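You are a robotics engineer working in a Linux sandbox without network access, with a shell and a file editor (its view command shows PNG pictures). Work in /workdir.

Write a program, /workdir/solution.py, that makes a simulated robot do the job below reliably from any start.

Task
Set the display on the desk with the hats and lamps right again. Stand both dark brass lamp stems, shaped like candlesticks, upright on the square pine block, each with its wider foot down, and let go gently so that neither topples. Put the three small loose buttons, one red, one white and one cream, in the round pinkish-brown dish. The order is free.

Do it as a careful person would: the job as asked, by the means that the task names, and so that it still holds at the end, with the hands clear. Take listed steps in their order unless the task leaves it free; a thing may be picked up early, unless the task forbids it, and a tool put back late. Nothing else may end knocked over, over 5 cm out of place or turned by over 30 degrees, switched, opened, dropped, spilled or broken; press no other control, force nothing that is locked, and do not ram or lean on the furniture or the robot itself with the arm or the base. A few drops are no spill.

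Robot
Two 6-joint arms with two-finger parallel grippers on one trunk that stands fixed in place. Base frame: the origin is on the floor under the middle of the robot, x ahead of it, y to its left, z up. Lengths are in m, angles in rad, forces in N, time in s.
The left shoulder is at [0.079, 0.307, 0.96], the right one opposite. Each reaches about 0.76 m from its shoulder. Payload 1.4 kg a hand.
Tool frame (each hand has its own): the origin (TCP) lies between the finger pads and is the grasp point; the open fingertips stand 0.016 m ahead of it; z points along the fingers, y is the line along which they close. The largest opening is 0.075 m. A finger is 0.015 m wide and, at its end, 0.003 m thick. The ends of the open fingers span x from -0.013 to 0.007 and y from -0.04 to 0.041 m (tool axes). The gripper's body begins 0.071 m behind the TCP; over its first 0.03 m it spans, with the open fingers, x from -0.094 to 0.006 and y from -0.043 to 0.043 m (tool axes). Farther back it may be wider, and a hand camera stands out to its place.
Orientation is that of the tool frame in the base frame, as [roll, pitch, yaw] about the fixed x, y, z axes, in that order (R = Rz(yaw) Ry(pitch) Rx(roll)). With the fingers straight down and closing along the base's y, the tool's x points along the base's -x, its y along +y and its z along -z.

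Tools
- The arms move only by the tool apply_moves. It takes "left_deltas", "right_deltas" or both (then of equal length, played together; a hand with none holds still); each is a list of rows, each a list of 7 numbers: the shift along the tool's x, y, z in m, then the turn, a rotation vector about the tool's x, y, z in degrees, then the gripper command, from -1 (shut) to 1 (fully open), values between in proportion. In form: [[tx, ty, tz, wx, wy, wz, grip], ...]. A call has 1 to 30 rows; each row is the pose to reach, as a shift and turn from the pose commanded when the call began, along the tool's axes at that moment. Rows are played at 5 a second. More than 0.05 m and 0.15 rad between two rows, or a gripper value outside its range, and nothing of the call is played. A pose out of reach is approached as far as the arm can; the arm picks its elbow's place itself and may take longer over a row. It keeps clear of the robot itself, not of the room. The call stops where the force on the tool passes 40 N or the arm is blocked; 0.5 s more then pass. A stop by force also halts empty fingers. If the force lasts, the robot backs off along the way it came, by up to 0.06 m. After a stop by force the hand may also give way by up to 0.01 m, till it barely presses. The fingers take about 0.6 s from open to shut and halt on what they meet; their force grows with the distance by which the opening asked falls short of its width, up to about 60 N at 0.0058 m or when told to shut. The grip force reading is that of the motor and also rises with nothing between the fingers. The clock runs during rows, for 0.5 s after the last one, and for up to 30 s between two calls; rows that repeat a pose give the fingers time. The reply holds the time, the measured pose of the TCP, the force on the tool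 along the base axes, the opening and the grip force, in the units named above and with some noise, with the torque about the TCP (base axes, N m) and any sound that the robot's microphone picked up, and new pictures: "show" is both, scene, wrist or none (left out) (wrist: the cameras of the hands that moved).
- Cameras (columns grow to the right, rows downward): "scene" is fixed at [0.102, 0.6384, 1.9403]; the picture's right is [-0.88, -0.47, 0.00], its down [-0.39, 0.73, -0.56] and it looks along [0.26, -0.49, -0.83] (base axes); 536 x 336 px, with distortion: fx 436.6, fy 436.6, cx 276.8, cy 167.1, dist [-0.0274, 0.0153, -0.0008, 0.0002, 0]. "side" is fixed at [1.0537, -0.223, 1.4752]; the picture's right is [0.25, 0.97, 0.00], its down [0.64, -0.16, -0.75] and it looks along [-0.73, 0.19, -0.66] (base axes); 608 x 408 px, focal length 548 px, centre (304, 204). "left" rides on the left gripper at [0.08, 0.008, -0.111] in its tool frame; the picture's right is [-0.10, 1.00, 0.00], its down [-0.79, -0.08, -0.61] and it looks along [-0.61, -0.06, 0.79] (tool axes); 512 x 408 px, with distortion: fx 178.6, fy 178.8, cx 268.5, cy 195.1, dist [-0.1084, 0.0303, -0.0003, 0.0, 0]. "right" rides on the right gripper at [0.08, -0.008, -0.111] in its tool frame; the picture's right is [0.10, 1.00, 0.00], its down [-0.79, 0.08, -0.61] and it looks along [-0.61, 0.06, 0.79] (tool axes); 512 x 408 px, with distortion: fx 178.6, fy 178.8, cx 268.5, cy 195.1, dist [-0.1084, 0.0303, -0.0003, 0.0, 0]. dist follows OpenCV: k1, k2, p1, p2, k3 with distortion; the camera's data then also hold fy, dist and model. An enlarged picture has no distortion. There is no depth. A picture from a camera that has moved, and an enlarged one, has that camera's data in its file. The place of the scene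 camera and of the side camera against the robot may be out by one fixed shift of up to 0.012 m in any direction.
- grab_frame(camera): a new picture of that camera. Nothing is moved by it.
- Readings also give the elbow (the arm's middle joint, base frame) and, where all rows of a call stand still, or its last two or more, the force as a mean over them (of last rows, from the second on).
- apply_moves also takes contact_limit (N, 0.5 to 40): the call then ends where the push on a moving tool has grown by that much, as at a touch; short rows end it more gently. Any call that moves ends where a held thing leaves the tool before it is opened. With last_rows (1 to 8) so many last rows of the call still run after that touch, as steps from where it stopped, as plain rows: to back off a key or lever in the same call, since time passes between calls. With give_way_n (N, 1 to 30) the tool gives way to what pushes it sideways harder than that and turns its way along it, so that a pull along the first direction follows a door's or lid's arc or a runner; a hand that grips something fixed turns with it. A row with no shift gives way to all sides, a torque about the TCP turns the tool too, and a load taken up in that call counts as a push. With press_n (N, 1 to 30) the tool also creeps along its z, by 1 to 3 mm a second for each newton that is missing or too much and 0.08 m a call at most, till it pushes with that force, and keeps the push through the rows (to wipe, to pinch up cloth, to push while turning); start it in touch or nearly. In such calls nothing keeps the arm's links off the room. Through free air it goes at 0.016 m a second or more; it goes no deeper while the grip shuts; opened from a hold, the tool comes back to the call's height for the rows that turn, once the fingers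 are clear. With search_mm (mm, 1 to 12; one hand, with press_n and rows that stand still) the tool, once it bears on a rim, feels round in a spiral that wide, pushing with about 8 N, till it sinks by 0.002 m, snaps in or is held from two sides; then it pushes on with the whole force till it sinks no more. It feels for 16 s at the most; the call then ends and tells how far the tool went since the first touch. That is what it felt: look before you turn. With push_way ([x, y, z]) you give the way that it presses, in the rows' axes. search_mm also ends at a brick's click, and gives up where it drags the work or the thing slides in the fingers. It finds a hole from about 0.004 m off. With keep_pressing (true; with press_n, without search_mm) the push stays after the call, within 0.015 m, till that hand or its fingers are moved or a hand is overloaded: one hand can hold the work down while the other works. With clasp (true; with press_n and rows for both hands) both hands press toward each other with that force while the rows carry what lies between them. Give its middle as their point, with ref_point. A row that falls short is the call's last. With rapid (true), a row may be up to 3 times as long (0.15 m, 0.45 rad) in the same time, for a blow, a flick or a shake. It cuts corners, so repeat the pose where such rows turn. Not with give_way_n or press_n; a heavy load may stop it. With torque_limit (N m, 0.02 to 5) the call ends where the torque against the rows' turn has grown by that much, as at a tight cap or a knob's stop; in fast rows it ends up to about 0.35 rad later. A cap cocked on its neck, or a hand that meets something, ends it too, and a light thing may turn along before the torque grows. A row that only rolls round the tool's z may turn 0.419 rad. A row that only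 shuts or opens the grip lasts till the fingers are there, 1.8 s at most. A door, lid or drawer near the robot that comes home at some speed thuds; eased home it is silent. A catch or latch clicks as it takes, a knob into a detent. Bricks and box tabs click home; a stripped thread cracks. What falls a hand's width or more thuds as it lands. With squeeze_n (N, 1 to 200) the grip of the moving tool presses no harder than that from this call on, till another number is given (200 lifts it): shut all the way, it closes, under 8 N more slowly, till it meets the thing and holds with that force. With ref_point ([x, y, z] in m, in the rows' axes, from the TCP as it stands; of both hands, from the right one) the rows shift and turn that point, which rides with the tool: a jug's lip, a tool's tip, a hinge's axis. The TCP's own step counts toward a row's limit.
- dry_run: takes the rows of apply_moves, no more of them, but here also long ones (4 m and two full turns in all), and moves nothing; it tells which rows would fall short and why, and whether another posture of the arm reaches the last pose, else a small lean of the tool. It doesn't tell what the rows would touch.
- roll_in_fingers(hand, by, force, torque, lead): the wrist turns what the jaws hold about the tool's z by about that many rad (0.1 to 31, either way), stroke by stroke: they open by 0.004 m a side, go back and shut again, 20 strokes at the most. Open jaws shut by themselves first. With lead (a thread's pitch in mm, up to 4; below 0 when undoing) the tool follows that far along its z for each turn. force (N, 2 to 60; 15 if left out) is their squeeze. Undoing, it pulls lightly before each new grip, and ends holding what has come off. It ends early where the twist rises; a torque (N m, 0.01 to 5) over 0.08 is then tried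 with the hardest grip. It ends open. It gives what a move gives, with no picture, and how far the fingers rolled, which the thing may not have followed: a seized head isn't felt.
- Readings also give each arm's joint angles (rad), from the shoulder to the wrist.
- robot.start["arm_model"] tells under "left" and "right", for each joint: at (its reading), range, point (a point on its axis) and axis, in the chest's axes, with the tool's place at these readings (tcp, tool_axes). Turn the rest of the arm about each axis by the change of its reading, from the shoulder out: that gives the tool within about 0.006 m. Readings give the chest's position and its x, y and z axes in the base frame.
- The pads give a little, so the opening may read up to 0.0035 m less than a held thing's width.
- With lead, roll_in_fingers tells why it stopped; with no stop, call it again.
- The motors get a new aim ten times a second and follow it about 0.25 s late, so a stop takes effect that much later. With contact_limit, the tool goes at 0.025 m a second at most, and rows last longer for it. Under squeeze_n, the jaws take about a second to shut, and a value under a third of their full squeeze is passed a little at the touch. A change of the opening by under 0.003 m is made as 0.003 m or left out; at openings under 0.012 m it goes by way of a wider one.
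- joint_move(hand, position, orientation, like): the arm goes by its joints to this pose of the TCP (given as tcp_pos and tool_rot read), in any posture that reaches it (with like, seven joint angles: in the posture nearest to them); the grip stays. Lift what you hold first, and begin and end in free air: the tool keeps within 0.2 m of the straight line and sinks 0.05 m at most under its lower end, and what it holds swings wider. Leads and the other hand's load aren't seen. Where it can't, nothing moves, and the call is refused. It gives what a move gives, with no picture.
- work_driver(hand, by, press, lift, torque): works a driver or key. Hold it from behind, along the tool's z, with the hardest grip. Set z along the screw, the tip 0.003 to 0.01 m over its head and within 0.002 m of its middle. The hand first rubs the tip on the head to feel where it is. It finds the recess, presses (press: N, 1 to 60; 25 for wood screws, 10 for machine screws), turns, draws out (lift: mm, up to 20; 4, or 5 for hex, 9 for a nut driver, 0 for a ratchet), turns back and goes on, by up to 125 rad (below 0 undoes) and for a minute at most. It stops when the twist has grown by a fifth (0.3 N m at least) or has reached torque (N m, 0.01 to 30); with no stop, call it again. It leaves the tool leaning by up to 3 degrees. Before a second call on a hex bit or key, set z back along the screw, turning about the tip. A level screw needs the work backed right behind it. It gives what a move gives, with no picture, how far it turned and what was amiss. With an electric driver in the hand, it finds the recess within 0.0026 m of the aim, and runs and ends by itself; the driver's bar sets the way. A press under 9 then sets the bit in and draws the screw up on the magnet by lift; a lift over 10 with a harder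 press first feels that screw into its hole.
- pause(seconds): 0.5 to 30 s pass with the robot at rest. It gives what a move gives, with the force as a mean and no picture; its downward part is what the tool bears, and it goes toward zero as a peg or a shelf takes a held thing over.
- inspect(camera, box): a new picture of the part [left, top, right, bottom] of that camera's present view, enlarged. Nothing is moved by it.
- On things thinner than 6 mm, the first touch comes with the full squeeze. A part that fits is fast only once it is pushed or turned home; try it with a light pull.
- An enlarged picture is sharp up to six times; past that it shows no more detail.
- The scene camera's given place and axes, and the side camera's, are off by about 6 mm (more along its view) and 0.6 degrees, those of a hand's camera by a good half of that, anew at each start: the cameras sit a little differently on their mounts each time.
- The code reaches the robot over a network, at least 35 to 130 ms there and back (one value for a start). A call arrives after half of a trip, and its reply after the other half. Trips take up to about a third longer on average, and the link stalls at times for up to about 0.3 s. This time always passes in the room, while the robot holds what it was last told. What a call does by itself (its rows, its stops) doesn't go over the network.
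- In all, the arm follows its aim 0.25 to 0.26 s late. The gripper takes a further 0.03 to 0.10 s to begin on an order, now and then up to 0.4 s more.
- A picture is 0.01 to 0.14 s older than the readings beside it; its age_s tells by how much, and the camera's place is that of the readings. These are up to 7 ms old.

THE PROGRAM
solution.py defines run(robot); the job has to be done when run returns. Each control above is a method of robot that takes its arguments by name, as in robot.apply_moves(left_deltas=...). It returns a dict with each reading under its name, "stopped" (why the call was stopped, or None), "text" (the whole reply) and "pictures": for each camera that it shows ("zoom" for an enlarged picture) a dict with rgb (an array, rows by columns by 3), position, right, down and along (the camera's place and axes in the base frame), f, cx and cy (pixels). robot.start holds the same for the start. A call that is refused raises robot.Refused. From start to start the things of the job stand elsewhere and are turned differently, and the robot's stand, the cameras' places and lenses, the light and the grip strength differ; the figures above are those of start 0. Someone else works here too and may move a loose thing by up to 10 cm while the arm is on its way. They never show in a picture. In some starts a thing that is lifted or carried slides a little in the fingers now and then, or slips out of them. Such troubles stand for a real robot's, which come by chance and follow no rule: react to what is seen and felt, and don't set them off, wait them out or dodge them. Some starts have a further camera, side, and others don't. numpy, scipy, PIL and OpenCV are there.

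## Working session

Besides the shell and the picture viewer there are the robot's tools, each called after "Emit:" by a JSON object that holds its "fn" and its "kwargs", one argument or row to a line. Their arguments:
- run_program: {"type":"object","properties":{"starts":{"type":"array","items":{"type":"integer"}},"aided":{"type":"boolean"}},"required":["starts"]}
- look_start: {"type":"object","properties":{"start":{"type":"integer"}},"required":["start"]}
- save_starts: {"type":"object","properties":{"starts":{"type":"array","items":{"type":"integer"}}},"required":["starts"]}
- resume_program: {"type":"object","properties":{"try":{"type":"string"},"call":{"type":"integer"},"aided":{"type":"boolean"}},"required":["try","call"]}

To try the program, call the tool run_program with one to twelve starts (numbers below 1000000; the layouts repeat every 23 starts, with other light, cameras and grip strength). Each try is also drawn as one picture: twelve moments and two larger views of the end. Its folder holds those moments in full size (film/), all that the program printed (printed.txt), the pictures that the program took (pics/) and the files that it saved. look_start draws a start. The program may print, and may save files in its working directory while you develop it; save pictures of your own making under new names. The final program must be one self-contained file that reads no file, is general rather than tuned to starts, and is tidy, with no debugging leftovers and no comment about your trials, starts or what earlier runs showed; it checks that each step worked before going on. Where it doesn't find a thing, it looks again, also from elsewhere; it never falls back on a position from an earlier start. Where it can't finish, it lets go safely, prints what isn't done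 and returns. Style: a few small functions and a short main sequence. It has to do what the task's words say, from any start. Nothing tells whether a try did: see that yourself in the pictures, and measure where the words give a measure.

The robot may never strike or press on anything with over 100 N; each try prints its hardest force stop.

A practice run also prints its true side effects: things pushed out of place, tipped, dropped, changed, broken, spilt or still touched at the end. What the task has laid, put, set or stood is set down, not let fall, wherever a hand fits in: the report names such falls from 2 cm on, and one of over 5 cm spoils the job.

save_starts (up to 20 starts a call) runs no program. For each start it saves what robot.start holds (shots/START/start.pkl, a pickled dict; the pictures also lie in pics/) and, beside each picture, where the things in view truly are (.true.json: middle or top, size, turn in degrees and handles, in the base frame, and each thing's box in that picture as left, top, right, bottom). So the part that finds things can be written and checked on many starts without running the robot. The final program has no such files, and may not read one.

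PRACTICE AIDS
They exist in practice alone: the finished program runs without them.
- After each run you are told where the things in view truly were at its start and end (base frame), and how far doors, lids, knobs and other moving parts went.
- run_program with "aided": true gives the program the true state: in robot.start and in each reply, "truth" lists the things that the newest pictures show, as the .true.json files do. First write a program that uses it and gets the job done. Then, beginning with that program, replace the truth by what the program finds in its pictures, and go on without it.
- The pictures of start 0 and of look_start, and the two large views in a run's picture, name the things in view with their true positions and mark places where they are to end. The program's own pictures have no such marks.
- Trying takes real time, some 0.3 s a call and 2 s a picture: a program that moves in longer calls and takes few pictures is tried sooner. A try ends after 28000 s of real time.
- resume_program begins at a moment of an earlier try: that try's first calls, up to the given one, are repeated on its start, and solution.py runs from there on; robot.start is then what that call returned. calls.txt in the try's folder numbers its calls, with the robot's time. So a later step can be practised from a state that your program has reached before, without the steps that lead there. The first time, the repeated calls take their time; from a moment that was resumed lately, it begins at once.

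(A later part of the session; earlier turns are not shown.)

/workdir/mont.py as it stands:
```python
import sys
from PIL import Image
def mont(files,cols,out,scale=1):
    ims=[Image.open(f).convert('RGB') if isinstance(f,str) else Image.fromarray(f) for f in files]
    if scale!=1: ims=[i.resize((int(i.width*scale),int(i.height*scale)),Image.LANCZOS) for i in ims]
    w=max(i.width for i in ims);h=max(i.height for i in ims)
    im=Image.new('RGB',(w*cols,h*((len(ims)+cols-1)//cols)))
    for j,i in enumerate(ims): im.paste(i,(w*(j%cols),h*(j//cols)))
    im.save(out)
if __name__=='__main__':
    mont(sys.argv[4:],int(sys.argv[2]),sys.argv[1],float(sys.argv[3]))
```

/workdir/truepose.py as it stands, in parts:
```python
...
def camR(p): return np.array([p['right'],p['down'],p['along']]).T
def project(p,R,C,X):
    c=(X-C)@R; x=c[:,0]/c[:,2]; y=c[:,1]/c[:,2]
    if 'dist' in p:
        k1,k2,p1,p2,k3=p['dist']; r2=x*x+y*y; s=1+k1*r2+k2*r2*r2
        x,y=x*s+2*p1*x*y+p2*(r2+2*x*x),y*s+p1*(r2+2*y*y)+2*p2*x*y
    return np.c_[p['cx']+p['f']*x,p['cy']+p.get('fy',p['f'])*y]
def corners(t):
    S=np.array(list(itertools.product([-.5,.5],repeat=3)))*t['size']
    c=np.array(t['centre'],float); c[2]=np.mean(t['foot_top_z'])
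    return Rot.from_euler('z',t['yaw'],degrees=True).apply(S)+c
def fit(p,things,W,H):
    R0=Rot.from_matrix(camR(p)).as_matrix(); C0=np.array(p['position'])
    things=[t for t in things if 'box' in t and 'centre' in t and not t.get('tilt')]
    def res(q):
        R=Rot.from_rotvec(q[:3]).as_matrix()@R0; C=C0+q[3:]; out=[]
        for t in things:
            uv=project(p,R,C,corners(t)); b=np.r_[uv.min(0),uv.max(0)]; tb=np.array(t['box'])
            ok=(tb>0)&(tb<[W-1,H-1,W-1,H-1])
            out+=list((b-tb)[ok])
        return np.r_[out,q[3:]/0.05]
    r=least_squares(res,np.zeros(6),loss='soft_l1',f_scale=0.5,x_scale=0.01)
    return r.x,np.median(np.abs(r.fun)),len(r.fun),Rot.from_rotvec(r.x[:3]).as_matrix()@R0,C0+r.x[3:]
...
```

```bash
cd /workdir; python3 - <<'E'
import re
s=open('truepose.py').read()
s=s.replace('''def corners(t):
''','''def lathe(prof,c):
    a=np.linspace(0,2*np.pi,48,endpoint=False)
    return np.concatenate([np.c_[r*np.cos(a),r*np.sin(a),0*a+z] for r,z in prof])+c
USE=('button','dish','stem','plinth','book','sketch','bulb')
def corners(t):
    c=np.array([*t['centre'][:2],t['foot_top_z'][0]])
    if 'button' in t['name']: return lathe([(.010,0),(.011,.0015),(.011,.0035),(.0095,.005)],c)
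    if 'dish' in t['name']: return lathe([(.025,0),(.05,.024)],c)
    if 'stem' in t['name']: return lathe([(.0215,0),(.0215,.005),(.0155,.143),(0,.145)],c)
    if 'bulb' in t['name']: return lathe([(.007,0),(.017,.035),(.012,.06),(0,.083)],c)
''')
s=s.replace("and not t.get('tilt')]","and not t.get('tilt') and any(u in t['name'] for u in USE) and min(t['box'])>0 and t['box'][2]<W-1 and t['box'][3]<H-1]")
open('truepose.py','w').write(s)
E
python3 truepose.py; python3 - <<'E'
import sys; sys.path.insert(0,'/workdir')
from truepose import *
for i in (3,):
  s=pickle.load(open(f'/workdir/shots/{i}/start.pkl','rb'))
  for c in ('right','side'):
    p=s['pictures'][c]
    for t in json.load(open(f'/workdir/shots/{i}/pics/000_{c}.true.json'))['things']:
        uv=project(p,camR(p),p['position'],corners(t)); print(c,t['name'],t['box'],np.r_[uv.min(0),uv.max(0)].round(1))
E
```

```text
 0 right [-3.3 -4.3 -0.9] [-5.4  3.6 -8.2] e0.34 n31 | left [-0.3  2.8  0.4] [-7.9  1.2 13.4] e0.36 n27 | scene [ 0.3 -0.5 -0.1] [-2.7 12.  12.8] e0.30 n39 | 
 1 right [ 1.1 -1.8 -1.2] [-1.9  2.5  4.8] e0.27 n31 | left [-1.  -0.6 -0.4] [ 6.3  0.7 -3.1] e0.38 n27 | scene [-0.6  1.  -0.4] [-7.8  2.8  2.5] e0.51 n39 | 
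 2 right [-1.7  0.  -4.7] [-6.9 10.7  8.3] e0.34 n35 | left [ 1.1 -1.3  1.6] [-5.4 -0.5  2.2] e0.31 n31 | scene [ 0.2 -0.7 -0.2] [-15.4   4.5  12.2] e0.44 n39 | 
 3 right [ 2.2 -5.7  0.3] [-10.   -7.5  -4.9] e0.23 n35 | left [ 1.3 -2.4 -2.1] [-11.3   4.8   8.1] e0.19 n23 | scene [ 0.1 -0.2  0.5] [-11.5   8.5  15. ] e0.46 n39 | 
 4 right [0.2 0.8 1.4] [-8.5  0.7 13.7] e0.53 n35 | left [-2.2  5.7  0.3] [ 7.4 -9.2  7.5] e0.29 n31 | scene [-0.1 -0.4  0.3] [-11.2   5.5  12.3] e0.44 n43 | 
 5 right [-1.5 -3.5  4.5] [-10.3  -0.2   2.5] e0.57 n31 | left [2.  1.1 2.1] [-1.2 10.7 20. ] e0.33 n23 | scene [ 0.2 -0.1  0. ] [5.8 3.  3.4] e0.43 n39 | 
 6 right [1.2 0.1 2.5] [ 4.5 -9.6 -0.8] e0.44 n31 | left [ 1.  -0.6  3.2] [  5.3 -10.1   1. ] e0.51 n19 | scene [ 0.2 -0.4 -0.6] [ 4.4 -8.3 -0. ] e0.41 n39 | 
 7 right [-1.   1.   0.8] [-1.9  1.  12.4] e0.31 n35 | left [ 0.3 -1.7  3.6] [  0.1  -4.9 -10.9] e0.39 n19 | scene [0.1 0.7 0.5] [  6.7 -16.1  -5. ] e0.32 n43 | 
 8 right [0.  1.1 4.5] [  3.4 -10.    5. ] e0.38 n31 | left [-0.7 -2.4 -1.5] [-3.1  7.8 -4.3] e0.19 n27 | scene [ 0.2 -0.1 -0.3] [9.3 3.4 7.1] e0.51 n39 | 
 9 right [-3.3  1.1  2.8] [ 8.  -5.7  0.1] e0.53 n31 | left [ 1.6 -2.2  0.4] [-20.4   4.6  13.3] e0.20 n19 | scene [ 0.7 -0.9  0.3] [-12.5   7.2  12.5] e0.53 n39 | 
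10 right [1.1 0.1 1.1] [ 5.7 -9.4  2.8] e0.20 n35 | left [ 1.4 -1.  -3.4] [-3.7 10.1  9.9] e0.23 n27 | scene [ 0.1  0.8 -0.3] [ 1.7  5.  -1.7] e0.28 n39 | 
11 right [-0.6 -2.2 -1.1] [-3.2  1.2 -3.3] e0.35 n23 | left [ 1.7  5.2 -2.9] [ 4.6  4.3 15.6] e0.50 n31 | scene [-0.2 -0.5 -0.3] [-5.4 -3.4  2.8] e0.65 n39 | 
12 right [ 0.7  0.  -0.4] [12.1 -7.7 -3.6] e0.28 n35 | left [-0.6 -1.5 -1.2] [-2.2  6.6 15.5] e0.14 n23 | scene [-0.1  0.1 -0.1] [ 2.  -6.   0.5] e0.41 n43 | 
13 right [ 0.6 -2.   0.7] [-10.6  -3.6  -2.9] e0.40 n31 | left [-0.3  2.4  2. ] [ 1.3  0.  19.9] e0.40 n27 | scene [0.1 0.1 0.4] [ 3.6 -3.1 12.9] e0.22 n39 | 
14 right [-2.8  0.  -3.2] [-13.7  26.9  -0.4] e0.74 n23 | left [-1.8  2.9 -0.3] [ 3.4 -4.5  6.5] e0.36 n19 | scene [ 0.8  0.  -0.1] [-2.6 -6.  15.8] e0.29 n39 | 
15 right [-1.1 -3.8  1.3] [-18.4  -3.   -4.3] e0.80 n35 | left [-1.5  4.  -1.4] [10.3  1.5 10. ] e0.39 n35 | scene [ 0.9 -0.3 -0.1] [-0.  16.7 18.7] e0.37 n35 | 
16 right [ 0.7  1.2 -0.6] [-4.1  0.6  6.2] e0.47 n35 | left [-1.8  2.1  1.6] [ 3.5 -0.6  5.9] e0.27 n27 | scene [ 0.3 -0.6  0.4] [ 3.3 -4.7 -1.6] e0.42 n43 | 
17 right [-0.2 -1.   1.8] [-5.8 -4.7  7.4] e0.52 n31 | left [-2.5  2.  -0.5] [1.5 1.7 7.9] e0.42 n27 | scene [-0.2 -0.2  0.2] [ 3.6 -5.6 13.4] e0.52 n39 | 
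18 right [-0.1 -2.9  0.7] [-6.5 -3.9  3.1] e0.43 n35 | left [0.5 0.4 1.4] [ 4.9 -3.   8.7] e0.27 n19 | scene [0.2 0.2 0. ] [-3.9 -1.5 -0.6] e0.44 n43 | 
19 right [ 0.8  3.9 -4.4] [0.4 8.1 8.5] e0.52 n31 | left [ 1.1  3.6 -0.5] [ 6.3 -0.3 20.5] e0.50 n23 | scene [-0.7  0.9  0.9] [15.1  6.5 -4.9] e0.35 n35 | 
20 right [-1.3 -1.4  2.2] [ 0.   2.  -2.7] e0.36 n31 | left [ 2.2 -3.4  0.7] [-11.4   8.5  14.7] e0.43 n27 | scene [ 0.4 -0.  -0.1] [ 8.9 -0.8  2.6] e0.58 n43 | 
21 right [ 0.8 -2.  -0.4] [-8.  -2.4  3.1] e0.46 n31 | left [ 1.3 -2.4 -4.4] [-25.2  21.4  40.4] e0.43 n19 | scene [ 0.2 -0.4  0.2] [-9.8 -3.5  5.3] e0.40 n39 | 
22 right [-1.8 -1.1  1.7] [-0.8  2.2  5.8] e0.82 n27 | left [-1.4  0.1  1.9] [-3.5 -5.2 11.8] e0.30 n19 | scene [0.5 0.  0. ] [-0.3 -7.6 10. ] e0.47 n39 | 
23 right [-3.4 -4.6 -1.1] [-3.3  9.5 -5. ] e0.32 n27 | left [-0.3  3.2 -0.6] [ 8.4 -1.3  4.8] e0.33 n23 | scene [ 0.5  0.8 -0.1] [-5.7  6.3 -0.5] e0.46 n43 | 
right tarnished brass stem [386, 201, 432, 252] [393.8 217.1 441.8 269. ]
right pine lamp plinth [337, 143, 408, 209] [339.2 156.1 413.5 225.6]
right tarnished brass stem [265, 154, 291, 216] [268.5 167.7 291.8 228.4]
right red button [256, 180, 265, 187] [258.1 193.4 267.1 201. ]
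right pin dish [300, 172, 341, 203] [302.2 185.6 343.9 217.9]
right white button [234, 184, 243, 191] [235.7 196.9 244.6 204.3]Traceback (most recent call last):
  File "<stdin>", line 8, in <module>
KeyError: 'box'
```

```bash
cd /workdir; cat > devlib.py <<'E'
import numpy as np, pickle, time
from scipy.spatial.transform import Rotation as Rot
DOWN=np.diag([-1.,1,-1])
def ori(yaw,tilt,roll=0):
    return Rot.from_euler('ZY',[yaw,-tilt],degrees=True).as_matrix()@DOWN@Rot.from_euler('z',roll,degrees=True).as_matrix()
class Arm:
    def __init__(s,robot,side):
        s.robot=robot; s.side=side; s.r=robot.start; s.grip=1
    @property
    def p(s): return np.array(s.r[s.side+'_tcp_pos'])
    @property
    def R(s): return Rot.from_euler('xyz',s.r[s.side+'_tool_rot']).as_matrix()
    def go(s,p,R=None,step=0.03,hold=1,**kw):
        R=s.R if R is None else R
        d=s.R.T@(np.array(p)-s.p); w=Rot.from_matrix(s.R.T@R).as_rotvec()
        n=int(max(1,np.ceil(np.linalg.norm(d)/step),np.ceil(np.linalg.norm(w)/0.12)))
        n=min(n,30-hold)
        rows=[[*(d*k/n),*np.degrees(w*k/n),s.grip] for k in list(range(1,n+1))+[n]*hold]
        s.r=s.robot.apply_moves(**{s.side+'_deltas':[[float(v) for v in r] for r in rows]},**kw)
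        return s.r
def proj(p,X):
    d=np.array(X)-p['position']; z=d@p['along']
    return p['cx']+p['f']*(d@p['right'])/z, p['cy']+p['f']*(d@p['down'])/z
def zoom(robot,cam,p,X,k):
    H,W=p['rgb'].shape[:2]; u,v=proj(p,X); w,h=W/k/2,H/k/2
    u=np.clip(u,w,W-w); v=np.clip(v,h,H-h)
    return robot.inspect(camera=cam,box=[int(u-w),int(v-h),int(u+w),int(v+h)])
E
cat > probe.py <<'E'
def run(robot):
    log=[]
    T={t['name']:np.array(t['centre']) for t in robot.start['truth']}
    dish=T['pin dish']; block=T['pine lamp plinth']
    rng=np.random.default_rng(0)
    for side,sg in (('right',-1),('left',1)):
        a=Arm(robot,side); home=a.p,a.R
        for k in range(16):
            p=[rng.uniform(.28,.42),sg*rng.uniform(0.0,0.27),rng.uniform(0.97,1.08)]
            R=ori(-sg*rng.uniform(-30,50),rng.uniform(3,40),rng.uniform(-20,20))
            if k==0: p,R=home
            t=time.time(); r=a.go(p,R,show='wrist')
            z=zoom(robot,side,r['pictures'][side],dish,2.2)
            print(side,k,r['stopped'],((a.p-p)*1000).round(1),np.degrees(Rot.from_matrix(a.R@R.T).as_rotvec()).round(1),r[side+'_contact_force'],round(time.time()-t,1),r['clock'])
            log.append((side,r,z))
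        a.go(*home)
    pickle.dump((robot.start,log),open('log.pkl','wb'))
E
cat devlib.py probe.py > solution.py
```

```text
(no output)
```

Emit:
{"fn": "run_program", "kwargs": {
  "starts": [3,4,5],
  "aided": true
}}

```text
start 3: the program ran to its end; ended at 71 s after 66 calls; force stops 0; side effects: none; picture: runs/004_start3/film.png
truly, at the start (base frame, m): tarnished brass stem middle [0.562, 0.142, 0.832], turned 121.0 degrees; pine lamp plinth middle [0.456, -0.003, 0.777], turned -135.0 degrees; tarnished brass stem middle [0.441, -0.246, 0.832], turned 112.0 degrees; red button middle [0.503, -0.276, 0.762], turned -32.0 degrees; pin dish middle [0.49, -0.132, 0.772], turned -135.0 degrees; white button middle [0.519, -0.331, 0.762], turned 34.0 degrees; cream button middle [0.565, -0.184, 0.762], turned 45.0 degrees; needle book middle [0.368, -0.127, 0.767], turned -125.0 degrees; sketch pad middle [0.347, -0.643, 0.959], turned -127.0 degrees; black felt cloche middle [0.679, -0.297, 0.835], turned -135.0 degrees; candle bulb middle [0.653, -0.073, 1.107], turned -135.0 degrees; tapered stone lamp middle [0.653, -0.073, 0.912], turned -135.0 degrees
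truly, at the end (base frame, m): tarnished brass stem middle [0.562, 0.142, 0.832], turned 121.0 degrees; pine lamp plinth middle [0.456, -0.003, 0.777], turned -135.0 degrees; tarnished brass stem middle [0.441, -0.246, 0.832], turned 112.0 degrees; red button middle [0.503, -0.276, 0.762], turned -32.0 degrees; pin dish middle [0.49, -0.132, 0.772], turned -135.0 degrees; white button middle [0.519, -0.331, 0.762], turned 34.0 degrees; cream button middle [0.565, -0.184, 0.762], turned 45.0 degrees; needle book middle [0.368, -0.127, 0.767], turned -125.0 degrees; sketch pad middle [0.347, -0.643, 0.959], turned -127.0 degrees; black felt cloche middle [0.679, -0.297, 0.835], turned -135.0 degrees; candle bulb middle [0.653, -0.073, 1.107], turned -135.0 degrees; tapered stone lamp middle [0.653, -0.073, 0.912], turned -135.0 degrees
truly, parts that move: desk drawer three slides from 0 (shut) to 287 (open) mm: 0 at the start, 0 to 0 on the way, 0 at the end
right 0 None [-0.1 -0.2  0. ] [0. 0. 0.] [0.1, -0.8, 0.0] 2.1 1.0
right 1 None [ 0.1 -2.2 -0.1] [-0.3  0.4 -0.6] [3.6, -0.7, 2.1] 5.4 4.0
right 2 None [-3.3  2.1  3.6] [ 0.7 -0.5  0.9] [-2.4, -3.7, -2.2] 5.8 7.2
right 3 None [ 0.   1.  -1.4] [-1.2  0.2  0.1] [4.3, 4.0, 2.9] 4.0 9.3
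right 4 None [-1.3 -3.3 -0.6] [ 0.4 -0.5 -0.6] [-3.8, -0.5, -3.1] 5.0 12.1
right 5 None [1.5 0.8 6. ] [0.6 0.  0.7] [0.4, -1.8, 2.6] 3.4 13.7
right 6 None [-1.7  2.8 -9.1] [-0.4  0.9  0.2] [-2.5, -1.0, -3.7] 4.1 15.8
right 7 None [ 0.6 -5.5  6.4] [-0.1 -0.6 -1.2] [-3.2, -2.0, -1.8] 4.2 17.8
right 8 None [ 5.   7.4 -1.5] [ 0.8 -0.   1. ] [2.6, 2.8, 3.1] 4.8 19.8
right 9 None [-0.6 -7.9 -0.1] [-0.7 -0.1 -1.1] [-0.2, -1.5, -0.3] 4.7 22.2
right 10 None [-1.9  5.1 -3.3] [0.1 0.8 1.3] [4.3, 4.3, 1.9] 4.0 24.3
right 11 None [1.9 1.2 2.4] [ 0.5 -1.2 -0.3] [0.4, 0.4, 2.3] 4.6 26.7
right 12 None [-5.5 -3.1 -4.1] [-0.7  1.4 -0.7] [-2.6, 0.4, -3.2] 3.3 28.3
right 13 None [ 0.1 -0.7  5.7] [ 0.7 -0.6  0.4] [-4.0, -3.2, -4.2] 3.6 30.4
right 14 None [ 4.1  1.6 -3.3] [-0.7 -0.4 -0.1] [2.4, 1.7, 2.3] 3.4 32.4
right 15 None [-1.1 -1.2  0.7] [-0.2  0.7 -0. ] [4.0, 0.2, 1.1] 4.0 34.4
left 0 None [ 0.  -0.1 -0.1] [0. 0. 0.] [-0.8, 0.6, 0.6] 2.4 37.6
left 1 None [-5.5  0.9 -1.1] [-0.1  0.5  0. ] [-3.6, 0.2, -0.7] 3.9 39.6
left 2 None [ 5.  -1.1 -3.7] [-0.   0.1 -0.3] [1.8, 1.5, -3.1] 5.8 42.9
left 3 None [-1.7  2.2  5.9] [-0.4 -0.7  0.8] [-2.8, 4.0, -4.4] 3.5 44.5
left 4 None [ 1.8  2.  -2. ] [ 0.4 -1.   0.1] [-1.7, 2.8, -3.1] 4.8 46.9
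left 5 None [-3.  -2.2  3.7] [-0.3  1.  -0.6] [-2.9, 3.8, -1.5] 3.8 48.7
left 6 None [ 0.1 -2.7 -4.5] [0.7 0.1 0. ] [1.7, -1.9, 1.9] 3.2 50.4
left 7 None [-0.2  3.6  1.7] [-0.2 -0.8  0. ] [-2.4, 2.6, -3.0] 3.0 51.8
left 8 None [ 3.6 -4.7 -1.3] [-0.1  0.4 -0. ] [3.2, -1.8, 1.0] 4.1 54.0
left 9 None [-3.8  2.8  0.6] [-0.5  0.5 -0.2] [-2.2, 3.0, -2.5] 3.2 56.1
left 10 None [-40.6  18.6 -22.7] [  0.6   0.6 -16.6] [-5.4, 3.9, -4.7] 3.9 58.1
left 11 None [ 4.8 -0.9 -1.2] [0.7 0.1 0.8] [3.5, -1.5, 1.8] 5.3 60.5
left 12 None [-6.3  3.3  2. ] [ 0.1  0.2 -0.1] [-3.8, 2.3, -2.0] 4.0 62.4
left 13 None [ 1.6 -2.7 -2.5] [-0.2  0.3 -0.1] [2.0, -0.9, 2.8] 3.9 64.3
left 14 None [-1.1  0.9  3.2] [-0.4 -0.8 -0.3] [-3.4, 2.3, -3.1] 4.7 66.5
left 15 None [-0.1 -1.2 -5.4] [0.5 0.9 0.2] [0.9, -1.2, -1.0] 4.3 68.7

start 4: the program ran to its end; ended at 76 s after 66 calls; force stops 0; side effects: none; picture: runs/004_start4/film.png
truly, at the start (base frame, m): tarnished brass stem middle [0.627, 0.127, 0.832], turned -94.0 degrees; pine lamp plinth middle [0.456, -0.004, 0.777], turned -135.0 degrees; tarnished brass stem middle [0.555, -0.209, 0.832], turned 164.0 degrees; red button middle [0.462, -0.286, 0.762], turned 8.0 degrees; pin dish middle [0.49, -0.132, 0.772], turned -135.0 degrees; white button middle [0.482, -0.246, 0.762], turned -46.0 degrees; cream button middle [0.427, -0.212, 0.762], turned 37.0 degrees; needle book middle [0.368, -0.127, 0.767], turned -125.0 degrees; sketch pad middle [0.346, -0.643, 0.959], turned -127.0 degrees; black felt cloche middle [0.679, -0.297, 0.835], turned -135.0 degrees; candle bulb middle [0.653, -0.074, 1.107], turned -135.0 degrees; tapered stone lamp middle [0.653, -0.074, 0.912], turned -135.0 degrees
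truly, at the end (base frame, m): tarnished brass stem middle [0.627, 0.127, 0.832], turned -94.0 degrees; pine lamp plinth middle [0.456, -0.004, 0.777], turned -135.0 degrees; tarnished brass stem middle [0.555, -0.209, 0.832], turned 164.0 degrees; red button middle [0.462, -0.286, 0.762], turned 8.0 degrees; pin dish middle [0.49, -0.132, 0.772], turned -135.0 degrees; white button middle [0.482, -0.246, 0.762], turned -46.0 degrees; cream button middle [0.427, -0.212, 0.762], turned 37.0 degrees; needle book middle [0.368, -0.127, 0.767], turned -125.0 degrees; sketch pad middle [0.346, -0.643, 0.959], turned -127.0 degrees; black felt cloche middle [0.679, -0.297, 0.835], turned -135.0 degrees; candle bulb middle [0.653, -0.074, 1.107], turned -135.0 degrees; tapered stone lamp middle [0.653, -0.074, 0.912], turned -135.0 degrees
truly, parts that move: desk drawer three slides from 0 (shut) to 287 (open) mm: 0 at the start, 0 to 0 on the way, 0 at the end
right 0 None [ 0.1 -0.1  0. ] [0. 0. 0.] [0.9, 0.1, -0.5] 2.3 1.0
right 1 None [ 0.1 -2.4 -1.6] [-0.3  0.7 -0.3] [2.7, 0.2, 2.5] 6.2 4.3
right 2 None [-2.2 -0.1  5.8] [ 0.7 -0.6  0.5] [-3.2, -5.6, -4.5] 5.8 7.7
right 3 None [ 0.4  1.5 -3.9] [-1.1  0.   0.5] [2.2, 4.2, 1.2] 4.3 9.9
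right 4 None [-1.3 -1.7  0.6] [ 0.8 -0.5 -0.9] [-3.8, -2.0, -2.6] 5.0 13.0
right 5 None [-2.4  1.   4.8] [0.3 0.1 0.4] [1.6, -0.2, 2.3] 4.0 14.8
right 6 None [ 3.3  1.6 -8. ] [-0.5  0.9  0.2] [-0.8, -0.8, -3.6] 4.4 17.0
right 7 None [ 1.6 -3.2  7.7] [ 0.1 -1.3 -0.8] [-1.8, -2.2, -1.8] 4.4 19.3
right 8 None [ 1.2  1.1 -0.4] [0.1 1.1 1. ] [1.7, 3.2, 2.6] 4.5 21.5
right 9 None [ 1.6 -4.5  1.9] [ 0.  -1.  -1.2] [-3.5, -3.1, -4.0] 4.9 24.1
right 10 None [-2.7  6.4 -5.6] [-0.5  1.3  1.5] [2.8, 3.4, 1.1] 4.4 26.3
right 11 None [0.9 0.8 3.1] [ 0.5 -0.6 -0.3] [1.8, 2.1, 2.1] 4.9 28.9
right 12 None [-4.4 -2.5 -3.1] [-0.2  0.3 -0.9] [-3.8, 0.6, -2.3] 3.3 30.8
right 13 None [ 3.7 -1.9  1.5] [ 0.4 -0.8  0.4] [-4.7, -2.6, -3.5] 3.7 32.9
right 14 None [1.  3.5 0.1] [-0.5  0.2 -0.2] [3.4, 2.1, 2.5] 4.3 35.1
right 15 None [-2.4 -1.2  2.4] [-0.1  0.7  0.3] [3.2, 0.5, 0.7] 4.1 37.3
left 0 None [0.1 0.  0. ] [ 0.1 -0.  -0. ] [0.3, -1.2, -1.1] 3.0 40.8
left 1 None [-1.6  0.6  1.7] [-0.2 -0.1  0.5] [-1.7, -0.7, 0.5] 5.0 43.2
left 2 None [ 2.4 -1.4 -1.4] [-0.2  0.4 -0.4] [2.2, -0.7, 1.8] 5.6 46.6
left 3 None [-0.1  2.9  0.3] [-0.4 -0.8  0.1] [-1.8, 4.2, -3.5] 4.0 48.5
left 4 None [17.1 -7.5  0.6] [-1.8 -4.6  2.7] [-3.2, 3.5, -6.2] 4.5 50.9
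left 5 None [-23.2  10.8  -3.2] [ 1.7  3.5 -0.3] [0.9, 0.7, 1.5] 4.2 53.0
left 6 None [ 1.2 -3.3 -1.9] [1.2 0.6 0.3] [2.4, -1.7, 2.7] 3.2 54.6
left 7 None [ 0.5  4.9 -0.9] [-0.1 -1.  -0.1] [-3.6, 1.8, -0.9] 2.8 56.2
left 8 None [ 1.3 -3.9 -3. ] [-0.5  0.6 -0.3] [2.0, -1.0, 0.5] 4.3 58.6
left 9 None [-2.1  4.4  2.8] [-0.5 -0.  -0.3] [-2.2, 3.2, -1.9] 4.4 60.8
left 10 None [-19.1   1.3 -20.9] [ -2.5  -4.5 -16.4] [-8.0, 8.4, -8.9] 4.2 63.2
left 11 None [  4.1 -28.1   6.2] [ 2.2 -0.2  3.9] [4.3, -2.0, 2.1] 4.5 65.4
left 12 None [-19.6   8.1  -3. ] [1.  2.9 0.6] [-7.0, 3.6, -4.3] 4.0 67.3
left 13 None [ 2.3 -3.6 -0.3] [ 0.   0.7 -0.3] [3.0, -0.4, 2.6] 4.1 69.3
left 14 None [-2.1  0.7  2.8] [-0.9 -0.6 -0.3] [-3.3, 3.4, -1.6] 4.2 71.8
left 15 None [ 2.5 -3.3 -4. ] [ 0.6  0.9 -0. ] [-1.4, -0.3, -3.5] 5.0 74.2

start 5: the program ran to its end; ended at 70 s after 66 calls; force stops 0; side effects: none; picture: runs/004_start5/film.png
truly, at the start (base frame, m): tarnished brass stem middle [0.603, 0.09, 0.832], turned 133.0 degrees; pine lamp plinth middle [0.456, -0.003, 0.777], turned -135.0 degrees; tarnished brass stem middle [0.426, -0.254, 0.832], turned 37.0 degrees; red button middle [0.505, -0.269, 0.762], turned 24.0 degrees; pin dish middle [0.49, -0.132, 0.772], turned -135.0 degrees; white button middle [0.559, -0.193, 0.762], turned -168.0 degrees; cream button middle [0.46, -0.29, 0.762], turned -135.0 degrees; needle book middle [0.368, -0.127, 0.767], turned -125.0 degrees; candle bulb middle [0.653, -0.073, 1.107], turned -135.0 degrees; black felt cloche middle [0.679, -0.297, 0.835], turned -135.0 degrees; tapered stone lamp middle [0.653, -0.073, 0.912], turned -135.0 degrees; sketch pad middle [0.347, -0.643, 0.959], turned -127.0 degrees
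truly, at the end (base frame, m): tarnished brass stem middle [0.603, 0.09, 0.832], turned 133.0 degrees; pine lamp plinth middle [0.456, -0.003, 0.777], turned -135.0 degrees; tarnished brass stem middle [0.426, -0.254, 0.832], turned 37.0 degrees; red button middle [0.505, -0.269, 0.762], turned 24.0 degrees; pin dish middle [0.49, -0.132, 0.772], turned -135.0 degrees; white button middle [0.559, -0.193, 0.762], turned -168.0 degrees; cream button middle [0.46, -0.29, 0.762], turned -135.0 degrees; needle book middle [0.368, -0.127, 0.767], turned -125.0 degrees; candle bulb middle [0.653, -0.073, 1.107], turned -135.0 degrees; black felt cloche middle [0.679, -0.297, 0.835], turned -135.0 degrees; tapered stone lamp middle [0.653, -0.073, 0.912], turned -135.0 degrees; sketch pad middle [0.347, -0.643, 0.959], turned -127.0 degrees
truly, parts that move: desk drawer three slides from 0 (shut) to 287 (open) mm: 0 at the start, 0 to 0 on the way, 0 at the end
right 0 None [-0.1 -0.2  0. ] [0. 0. 0.] [0.3, -0.3, 0.2] 2.3 1.0
right 1 None [ 1.5  0.6 -1.5] [-0.3  0.6 -0.1] [2.2, 0.7, 1.5] 5.7 4.0
right 2 None [-2.9 -2.6  4.2] [ 0.7 -0.6  0.3] [-2.4, -5.3, -3.7] 5.7 7.2
right 3 None [ 2.8  4.2 -0.8] [-1.1  0.3  0.3] [0.7, 2.1, 0.4] 3.9 9.2
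right 4 None [-4.  -4.5  0.2] [ 0.6 -0.3 -0.5] [-3.0, -1.4, -3.2] 4.6 12.0
right 5 None [0.3 0.7 2.6] [ 0.7 -0.6  0.1] [0.6, -0.9, 1.9] 3.7 13.6
right 6 None [ 1.   2.6 -6. ] [-0.4  1.2  0.6] [-1.5, -0.7, -3.7] 4.2 15.6
right 7 None [ 1.2 -4.6  4.4] [-0.3 -1.1 -1.4] [-3.6, -3.5, -3.3] 4.3 17.6
right 8 None [7.2 6.2 2.1] [0.5 0.2 1.4] [1.6, 2.3, 2.3] 4.1 19.6
right 9 None [ 0.1 -9.8 -0.6] [-0.3 -0.3 -1. ] [-3.5, -4.9, -2.7] 4.8 22.0
right 10 None [-4.1  5.1 -5.7] [-0.4  1.2  0.9] [3.2, 2.7, -0.2] 3.8 24.0
right 11 None [0.3 4.2 3.4] [ 0.7 -1.5 -0.2] [1.3, 0.8, 2.1] 4.5 26.6
right 12 None [-4.  -4.  -3.8] [-0.7  1.4 -0.5] [0.8, 0.8, 0.6] 3.3 28.2
right 13 None [ 0.5 -5.2  3.4] [ 0.7 -0.8  0.1] [-3.5, -2.0, -2.5] 3.6 30.2
right 14 None [ 3.3  4.2 -1.6] [-0.5  0.2 -0.1] [2.5, 1.8, 2.2] 4.0 32.2
right 15 None [-1.3  0.1  0.8] [-0.1  0.5  0.3] [3.3, 1.8, 1.7] 4.2 34.2
left 0 None [0. 0. 0.] [0. 0. 0.] [0.3, 0.5, -0.2] 2.5 37.4
left 1 None [-2.8 -0.5 -0.5] [-0.2  0.3  0.4] [-3.6, 0.6, -2.0] 4.4 39.4
left 2 None [3.2 1.8 0.2] [-0.1 -0.2 -0.6] [0.9, -0.1, -0.1] 6.5 42.6
left 3 None [-2.4 -0.   0.5] [-0.1  0.   0.5] [-1.6, 1.9, -1.8] 3.6 44.2
left 4 None [ 0.6  1.  -2.2] [ 0.4 -0.8  0.2] [-2.9, 1.5, -4.3] 4.3 46.6
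left 5 None [-1.4 -1.8  7.7] [-0.4  0.5 -0.8] [1.4, -0.7, 1.7] 3.9 48.4
left 6 None [-0.9 -1.3 -6. ] [0.5 0.4 0.3] [4.7, -3.5, 2.7] 3.3 50.0
left 7 None [-0.4  2.7  0.1] [ 0.  -0.5 -0.1] [1.6, -1.5, 2.0] 3.3 51.4
left 8 None [ 4.  -3.2  0.4] [-0.2  0.   0.3] [3.4, -1.2, 0.9] 4.1 53.6
left 9 None [-4.8 -0.8 -1.8] [-0.4  0.1 -0.8] [-2.3, 2.9, -1.8] 4.3 55.6
left 10 None [-37.2  20.6 -24.4] [  0.7   0.7 -16.2] [-9.1, 5.2, -7.2] 4.0 57.7
left 11 None [3.3 1.1 0.4] [ 0.6 -0.3  0.7] [3.4, -0.8, 1.8] 5.3 60.1
left 12 None [-8.   1.  -0.8] [-0.   0.3  0. ] [-4.7, 1.6, -1.6] 4.2 62.0
left 13 None [ 4.2 -3.4 -1.3] [-0.   0.6 -0.3] [5.8, -0.9, 4.1] 4.3 63.8
left 14 None [-2.   1.8 -0.6] [-0.4 -0.4 -0.3] [-0.7, 1.6, -1.3] 4.4 66.0
left 15 None [ 0.2 -5.7 -2.3] [0.1 0.4 0.6] [0.6, -0.6, -0.7] 4.7 68.2
```

```bash
cd /workdir; cat > an1.py <<'E'
from truepose import *
import sys
np.set_printoptions(precision=1,suppress=True,linewidth=200)
def fk(m,q):
    R=np.eye(3);t=np.zeros(3)
    for j in range(7):
        ax=np.array(m['axis'][j]); 
        if not ax.any(): continue
        Rj=Rot.from_rotvec(ax/np.linalg.norm(ax)*(q[j]-m['at'][j])).as_matrix(); p=np.array(m['point'][j])
        t=t+R@(p-Rj@p); R=R@Rj
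    return R@np.array(m['tcp'])+t+[0,0,.96], R@np.array(m['tool_axes']).T
if __name__=='__main__':
  D=[]
  for st in (3,4,5):
    s,log=pickle.load(open(f'runs/004_start{st}/log.pkl','rb'))
    for side,r,z in log:
        p=r['pictures'][side]
        if st==3 and not D: print(r['truth'][0],z['truth'][0], p.keys())
        D.append(1)
E
python3 an1.py; ls runs/004_start3/pics | head -20
```

```text
{'name': 'tarnished brass stem', 'centre': [0.562, 0.142, 0.832], 'size': [0.044, 0.042, 0.145], 'yaw': 121.0, 'tilt': 0, 'foot_top_z': [0.76, 0.905]} {'name': 'tarnished brass stem', 'centre': [0.562, 0.142, 0.832], 'size': [0.044, 0.042, 0.145], 'yaw': 121.0, 'tilt': 0, 'foot_top_z': [0.76, 0.905]} dict_keys(['position', 'right', 'down', 'along', 'f', 'cx', 'cy', 'fy', 'dist', 'model', 'age_s', 'rgb'])
000_left.json
000_left.png
000_right.json
000_right.png
000_scene.json
000_scene.png
000_side.json
000_side.png
001_right.json
001_right.png
002_zoom.json
002_zoom.png
003_right.json
003_right.png
004_zoom.json
004_zoom.png
005_right.json
005_right.png
007_zoom.json
007_zoom.png
```

```bash
cd /workdir; python3 - <<'E'
import pickle
from mont import mont
s,log=pickle.load(open('runs/004_start4/log.pkl','rb'))
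ims=[]
for k in (2,5,8,18,21,24):
    side,r,z=log[k]; ims+=[r['pictures'][side]['rgb'],z['pictures']['zoom']['rgb']]
mont(ims,4,'pics/m.png',0.9)
E
```

```text
(no output)
```

View /workdir/pics/m.png

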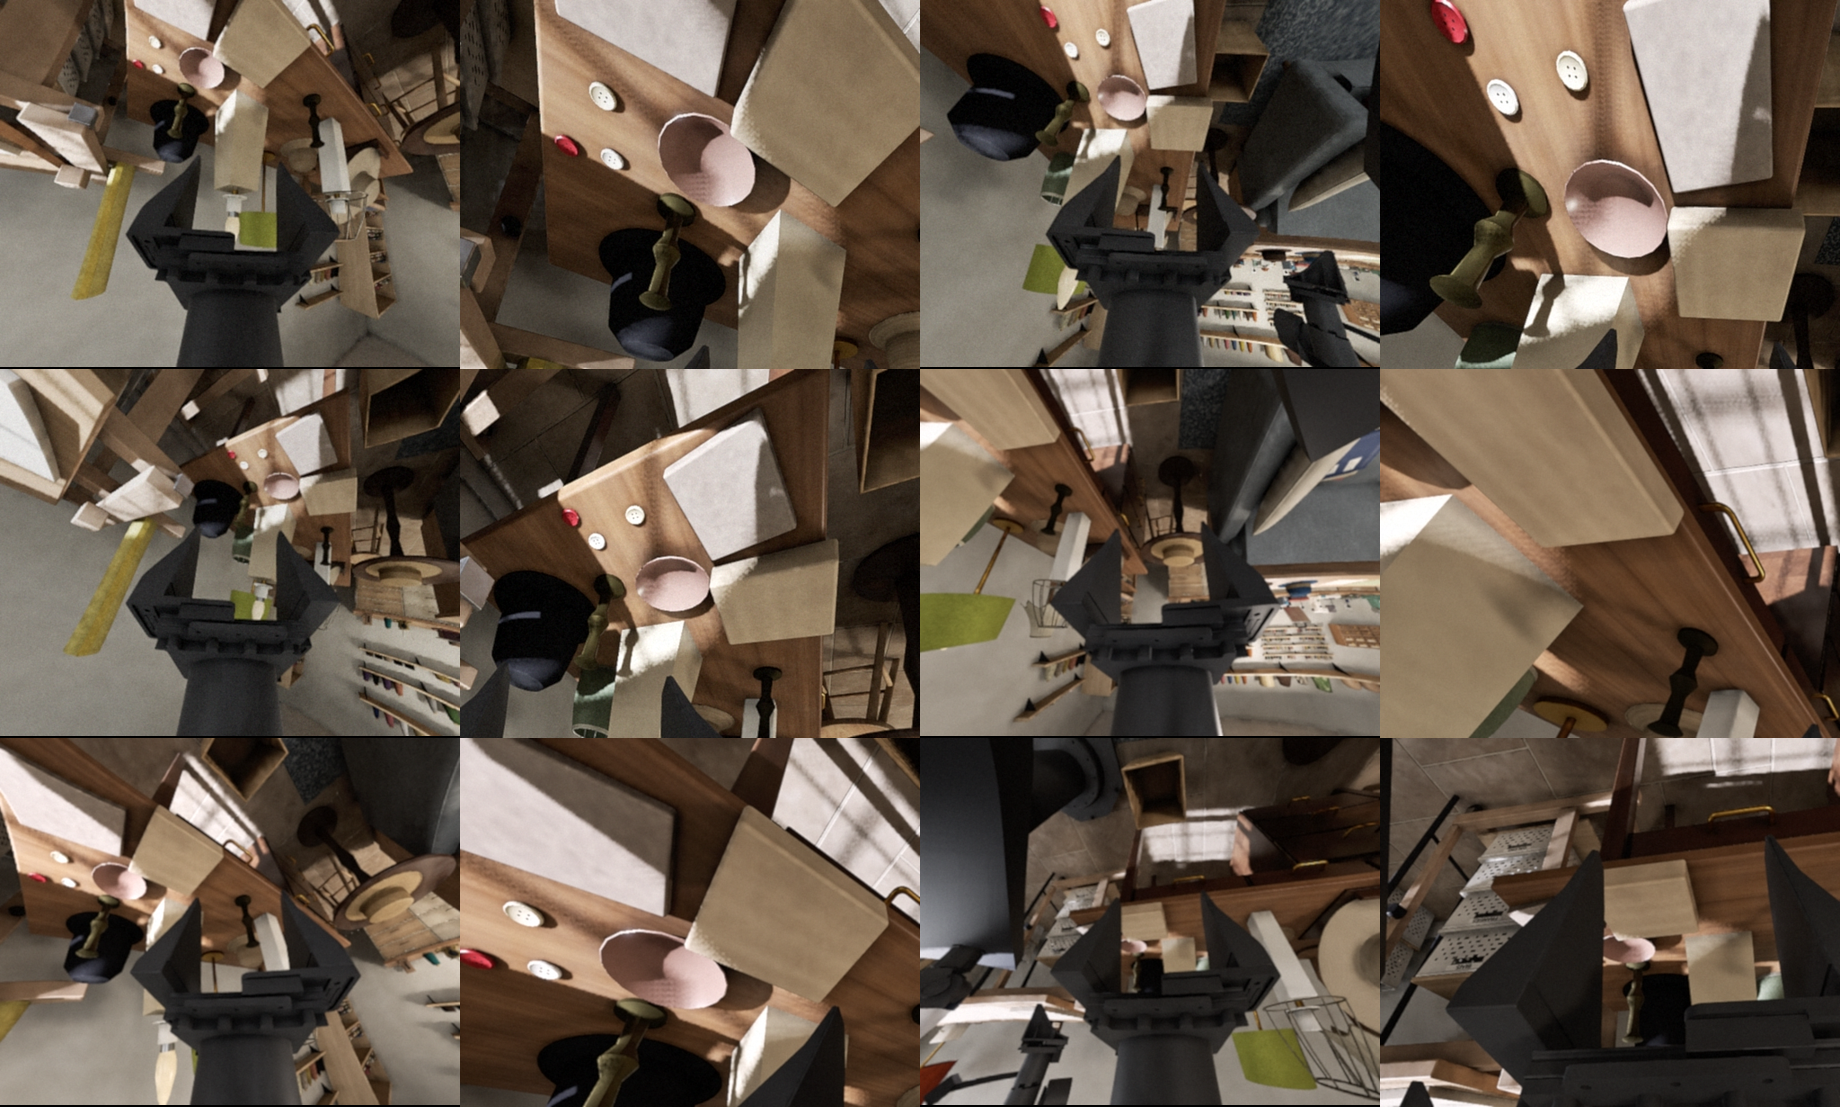

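```bash
cd /workdir; cat > manh.py <<'E'
from truepose import *
from an1 import fk
def rays(p,uv):
    K=np.array([[p['f'],0,p['cx']],[0,p.get('fy',p['f']),p['cy']],[0,0,1]])
    x=cv2.undistortPointsIter(np.asarray(uv,float).reshape(-1,1,2),K,np.array(p.get('dist',np.zeros(5)),float),None,None,(3,40,1e-9))[:,0]
    d=np.c_[x,np.ones(len(x))]; return d/np.linalg.norm(d,axis=1,keepdims=True)
def segs(p,off=0.5):
    g=cv2.cvtColor(p['rgb'],cv2.COLOR_RGB2GRAY).astype(np.float32)
    g=(np.sqrt(g/255)*255).astype(np.uint8)
    L=cv2.createLineSegmentDetector(cv2.LSD_REFINE_STD,1.0).detect(cv2.GaussianBlur(g,(0,0),0.7))[0].reshape(-1,4)
    ln=np.hypot(L[:,0]-L[:,2],L[:,1]-L[:,3]); L=L[ln>10]; ln=ln[ln>10]
    return rays(p,L[:,:2]+off),rays(p,L[:,2:]+off),ln
def level(p,yaw=45,off=0.5,R0=None):
    a,b,ln=segs(p,off); R0=camR(p) if R0 is None else R0
    n=np.cross(a,b); n/=np.linalg.norm(n,axis=1,keepdims=True); m=a+b; m/=np.linalg.norm(m,axis=1,keepdims=True)
    n=n@R0.T; m=m@R0.T
    A=Rot.from_euler('z',yaw,degrees=True).as_matrix()
    sig=0.003+0.6/ln**1.5
    def err(w):
        B=Rot.from_rotvec(-w).as_matrix()@A
        e=(n@B)/np.sqrt(np.maximum(1-(m@B)**2,0.02))
        return np.abs(e).min(-1)
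    g=np.radians(np.arange(-8,8.1,1.0)); G=np.stack(np.meshgrid(g,g,g),-1).reshape(-1,3)
    sc=(np.minimum(ln,50)*np.exp(-0.5*err(G)**2/(sig**2+0.012**2))).sum(1)
    w=G[sc.argmax()]
    r=least_squares(lambda w:err(w)/sig,w,loss='arctan',f_scale=2,x_scale=0.01)
    return r.x,(r.fun<2).sum(),len(ln)
if __name__=='__main__':
  np.set_printoptions(precision=1,suppress=True,linewidth=200)
  E=[]
  for i in range(40):
    s=pickle.load(open(f'shots/{i}/start.pkl','rb')); o=f'{i:2d} '
    for c in('right','left','scene'):
        p=s['pictures'][c]; th=json.load(open(f'shots/{i}/pics/000_{c}.true.json'))['things']
        q,e,n,_,_=fit(p,th,p['rgb'].shape[1],p['rgb'].shape[0])
        w,k,N=level(p)
        o+=f"{c} {np.degrees(q[:3])} {np.degrees(w)} {k}/{N} | "; E.append(np.degrees(w-q[:3]))
    if i<12:print(o)
  E=np.array(E).reshape(-1,3,3); np.set_printoptions(precision=2); print(np.median(E,0),np.median(np.abs(E),0),np.abs(E).max(0))
E
time python3 manh.py
```

```text
 0 right [-3.3 -4.3 -0.9] [-4.1 -4.6 -1.2] 136/470 | left [-0.3  2.8  0.4] [-0.2  2.4  0.1] 163/489 | scene [ 0.3 -0.5 -0.1] [-0.9 -3.4  0.5] 83/377 | 
 1 right [ 1.1 -1.8 -1.2] [ 1.  -3.4 -1.3] 115/434 | left [-1.  -0.6 -0.4] [-0.8 -1.3 -0.2] 119/421 | scene [-0.6  1.  -0.4] [-0.5  0.8 -0.4] 146/438 | 
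 2 right [-1.7  0.  -4.7] [-1.3 -0.2 -4.3] 138/451 | left [ 1.1 -1.3  1.6] [ 0.7 -2.2  1.5] 97/384 | scene [ 0.2 -0.7 -0.2] [-0.1  0.1 -0.5] 94/428 | 
 3 right [ 2.2 -5.7  0.3] [ 1.6 -6.3  0.1] 93/392 | left [ 1.3 -2.4 -2.1] [ 0.7 -2.2 -2.7] 104/394 | scene [ 0.1 -0.2  0.5] [ 0.3 -0.1  0.5] 114/419 | 
 4 right [0.2 0.8 1.4] [0.5 0.5 2.5] 129/432 | left [-2.2  5.7  0.3] [-2.6  6.5 -0.1] 90/398 | scene [-0.1 -0.4  0.3] [-0.   0.2  0.3] 95/426 | 
 5 right [-1.5 -3.5  4.5] [-0.9 -3.6  5. ] 122/423 | left [2.  1.1 2.1] [ 1.4 -0.3  1.8] 144/479 | scene [ 0.2 -0.1  0. ] [ 0.3 -0.1  0. ] 102/408 | 
 6 right [1.2 0.1 2.5] [ 0.6 -0.6  2.4] 122/434 | left [ 1.  -0.6  3.2] [ 1.3 -2.3  2.8] 122/430 | scene [ 0.2 -0.4 -0.6] [-0.1 -0.7 -0.5] 87/298 | 
 7 right [-1.   1.   0.8] [-0.5  0.6  0.7] 123/453 | left [ 0.3 -1.7  3.6] [ 0.7 -0.7  3.7] 118/421 | scene [0.1 0.7 0.5] [-0.1  0.3  0.2] 108/379 | 
 8 right [0.  1.1 4.5] [-0.6  0.3  4.1] 110/389 | left [-0.7 -2.4 -1.5] [-0.7 -2.7 -1.3] 120/385 | scene [ 0.2 -0.1 -0.3] [0.1 0.1 0. ] 92/394 | 
 9 right [-3.3  1.1  2.8] [-4.2  0.4  3. ] 127/456 | left [ 1.6 -2.2  0.4] [ 0.6 -1.5 -0. ] 113/411 | scene [ 0.7 -0.9  0.3] [ 0.3 -0.9  0.4] 111/425 | 
10 right [1.1 0.1 1.1] [-0.2 -1.7  0.8] 97/393 | left [ 1.4 -1.  -3.4] [ 1.2 -1.2 -3.4] 107/408 | scene [ 0.1  0.8 -0.3] [-0.1  0.5 -0.2] 134/453 | 
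11 right [-0.6 -2.2 -1.1] [-0.9 -2.2 -1.6] 119/453 | left [ 1.7  5.2 -2.9] [ 1.5  4.8 -3.2] 136/456 | scene [-0.2 -0.5 -0.3] [-0.1 -0.5 -0.2] 101/413 | 
[[-0.38 -0.5  -0.07]
 [-0.24 -0.29 -0.13]
 [-0.13  0.07  0.04]] [[0.58 0.65 0.35]
 [0.35 0.39 0.26]
 [0.24 0.16 0.15]] [[2.29 3.36 1.95]
 [3.12 2.63 0.81]
 [1.23 2.89 0.87]]
real	0m25.625s
user	0m23.482s
sys	0m2.263s
```

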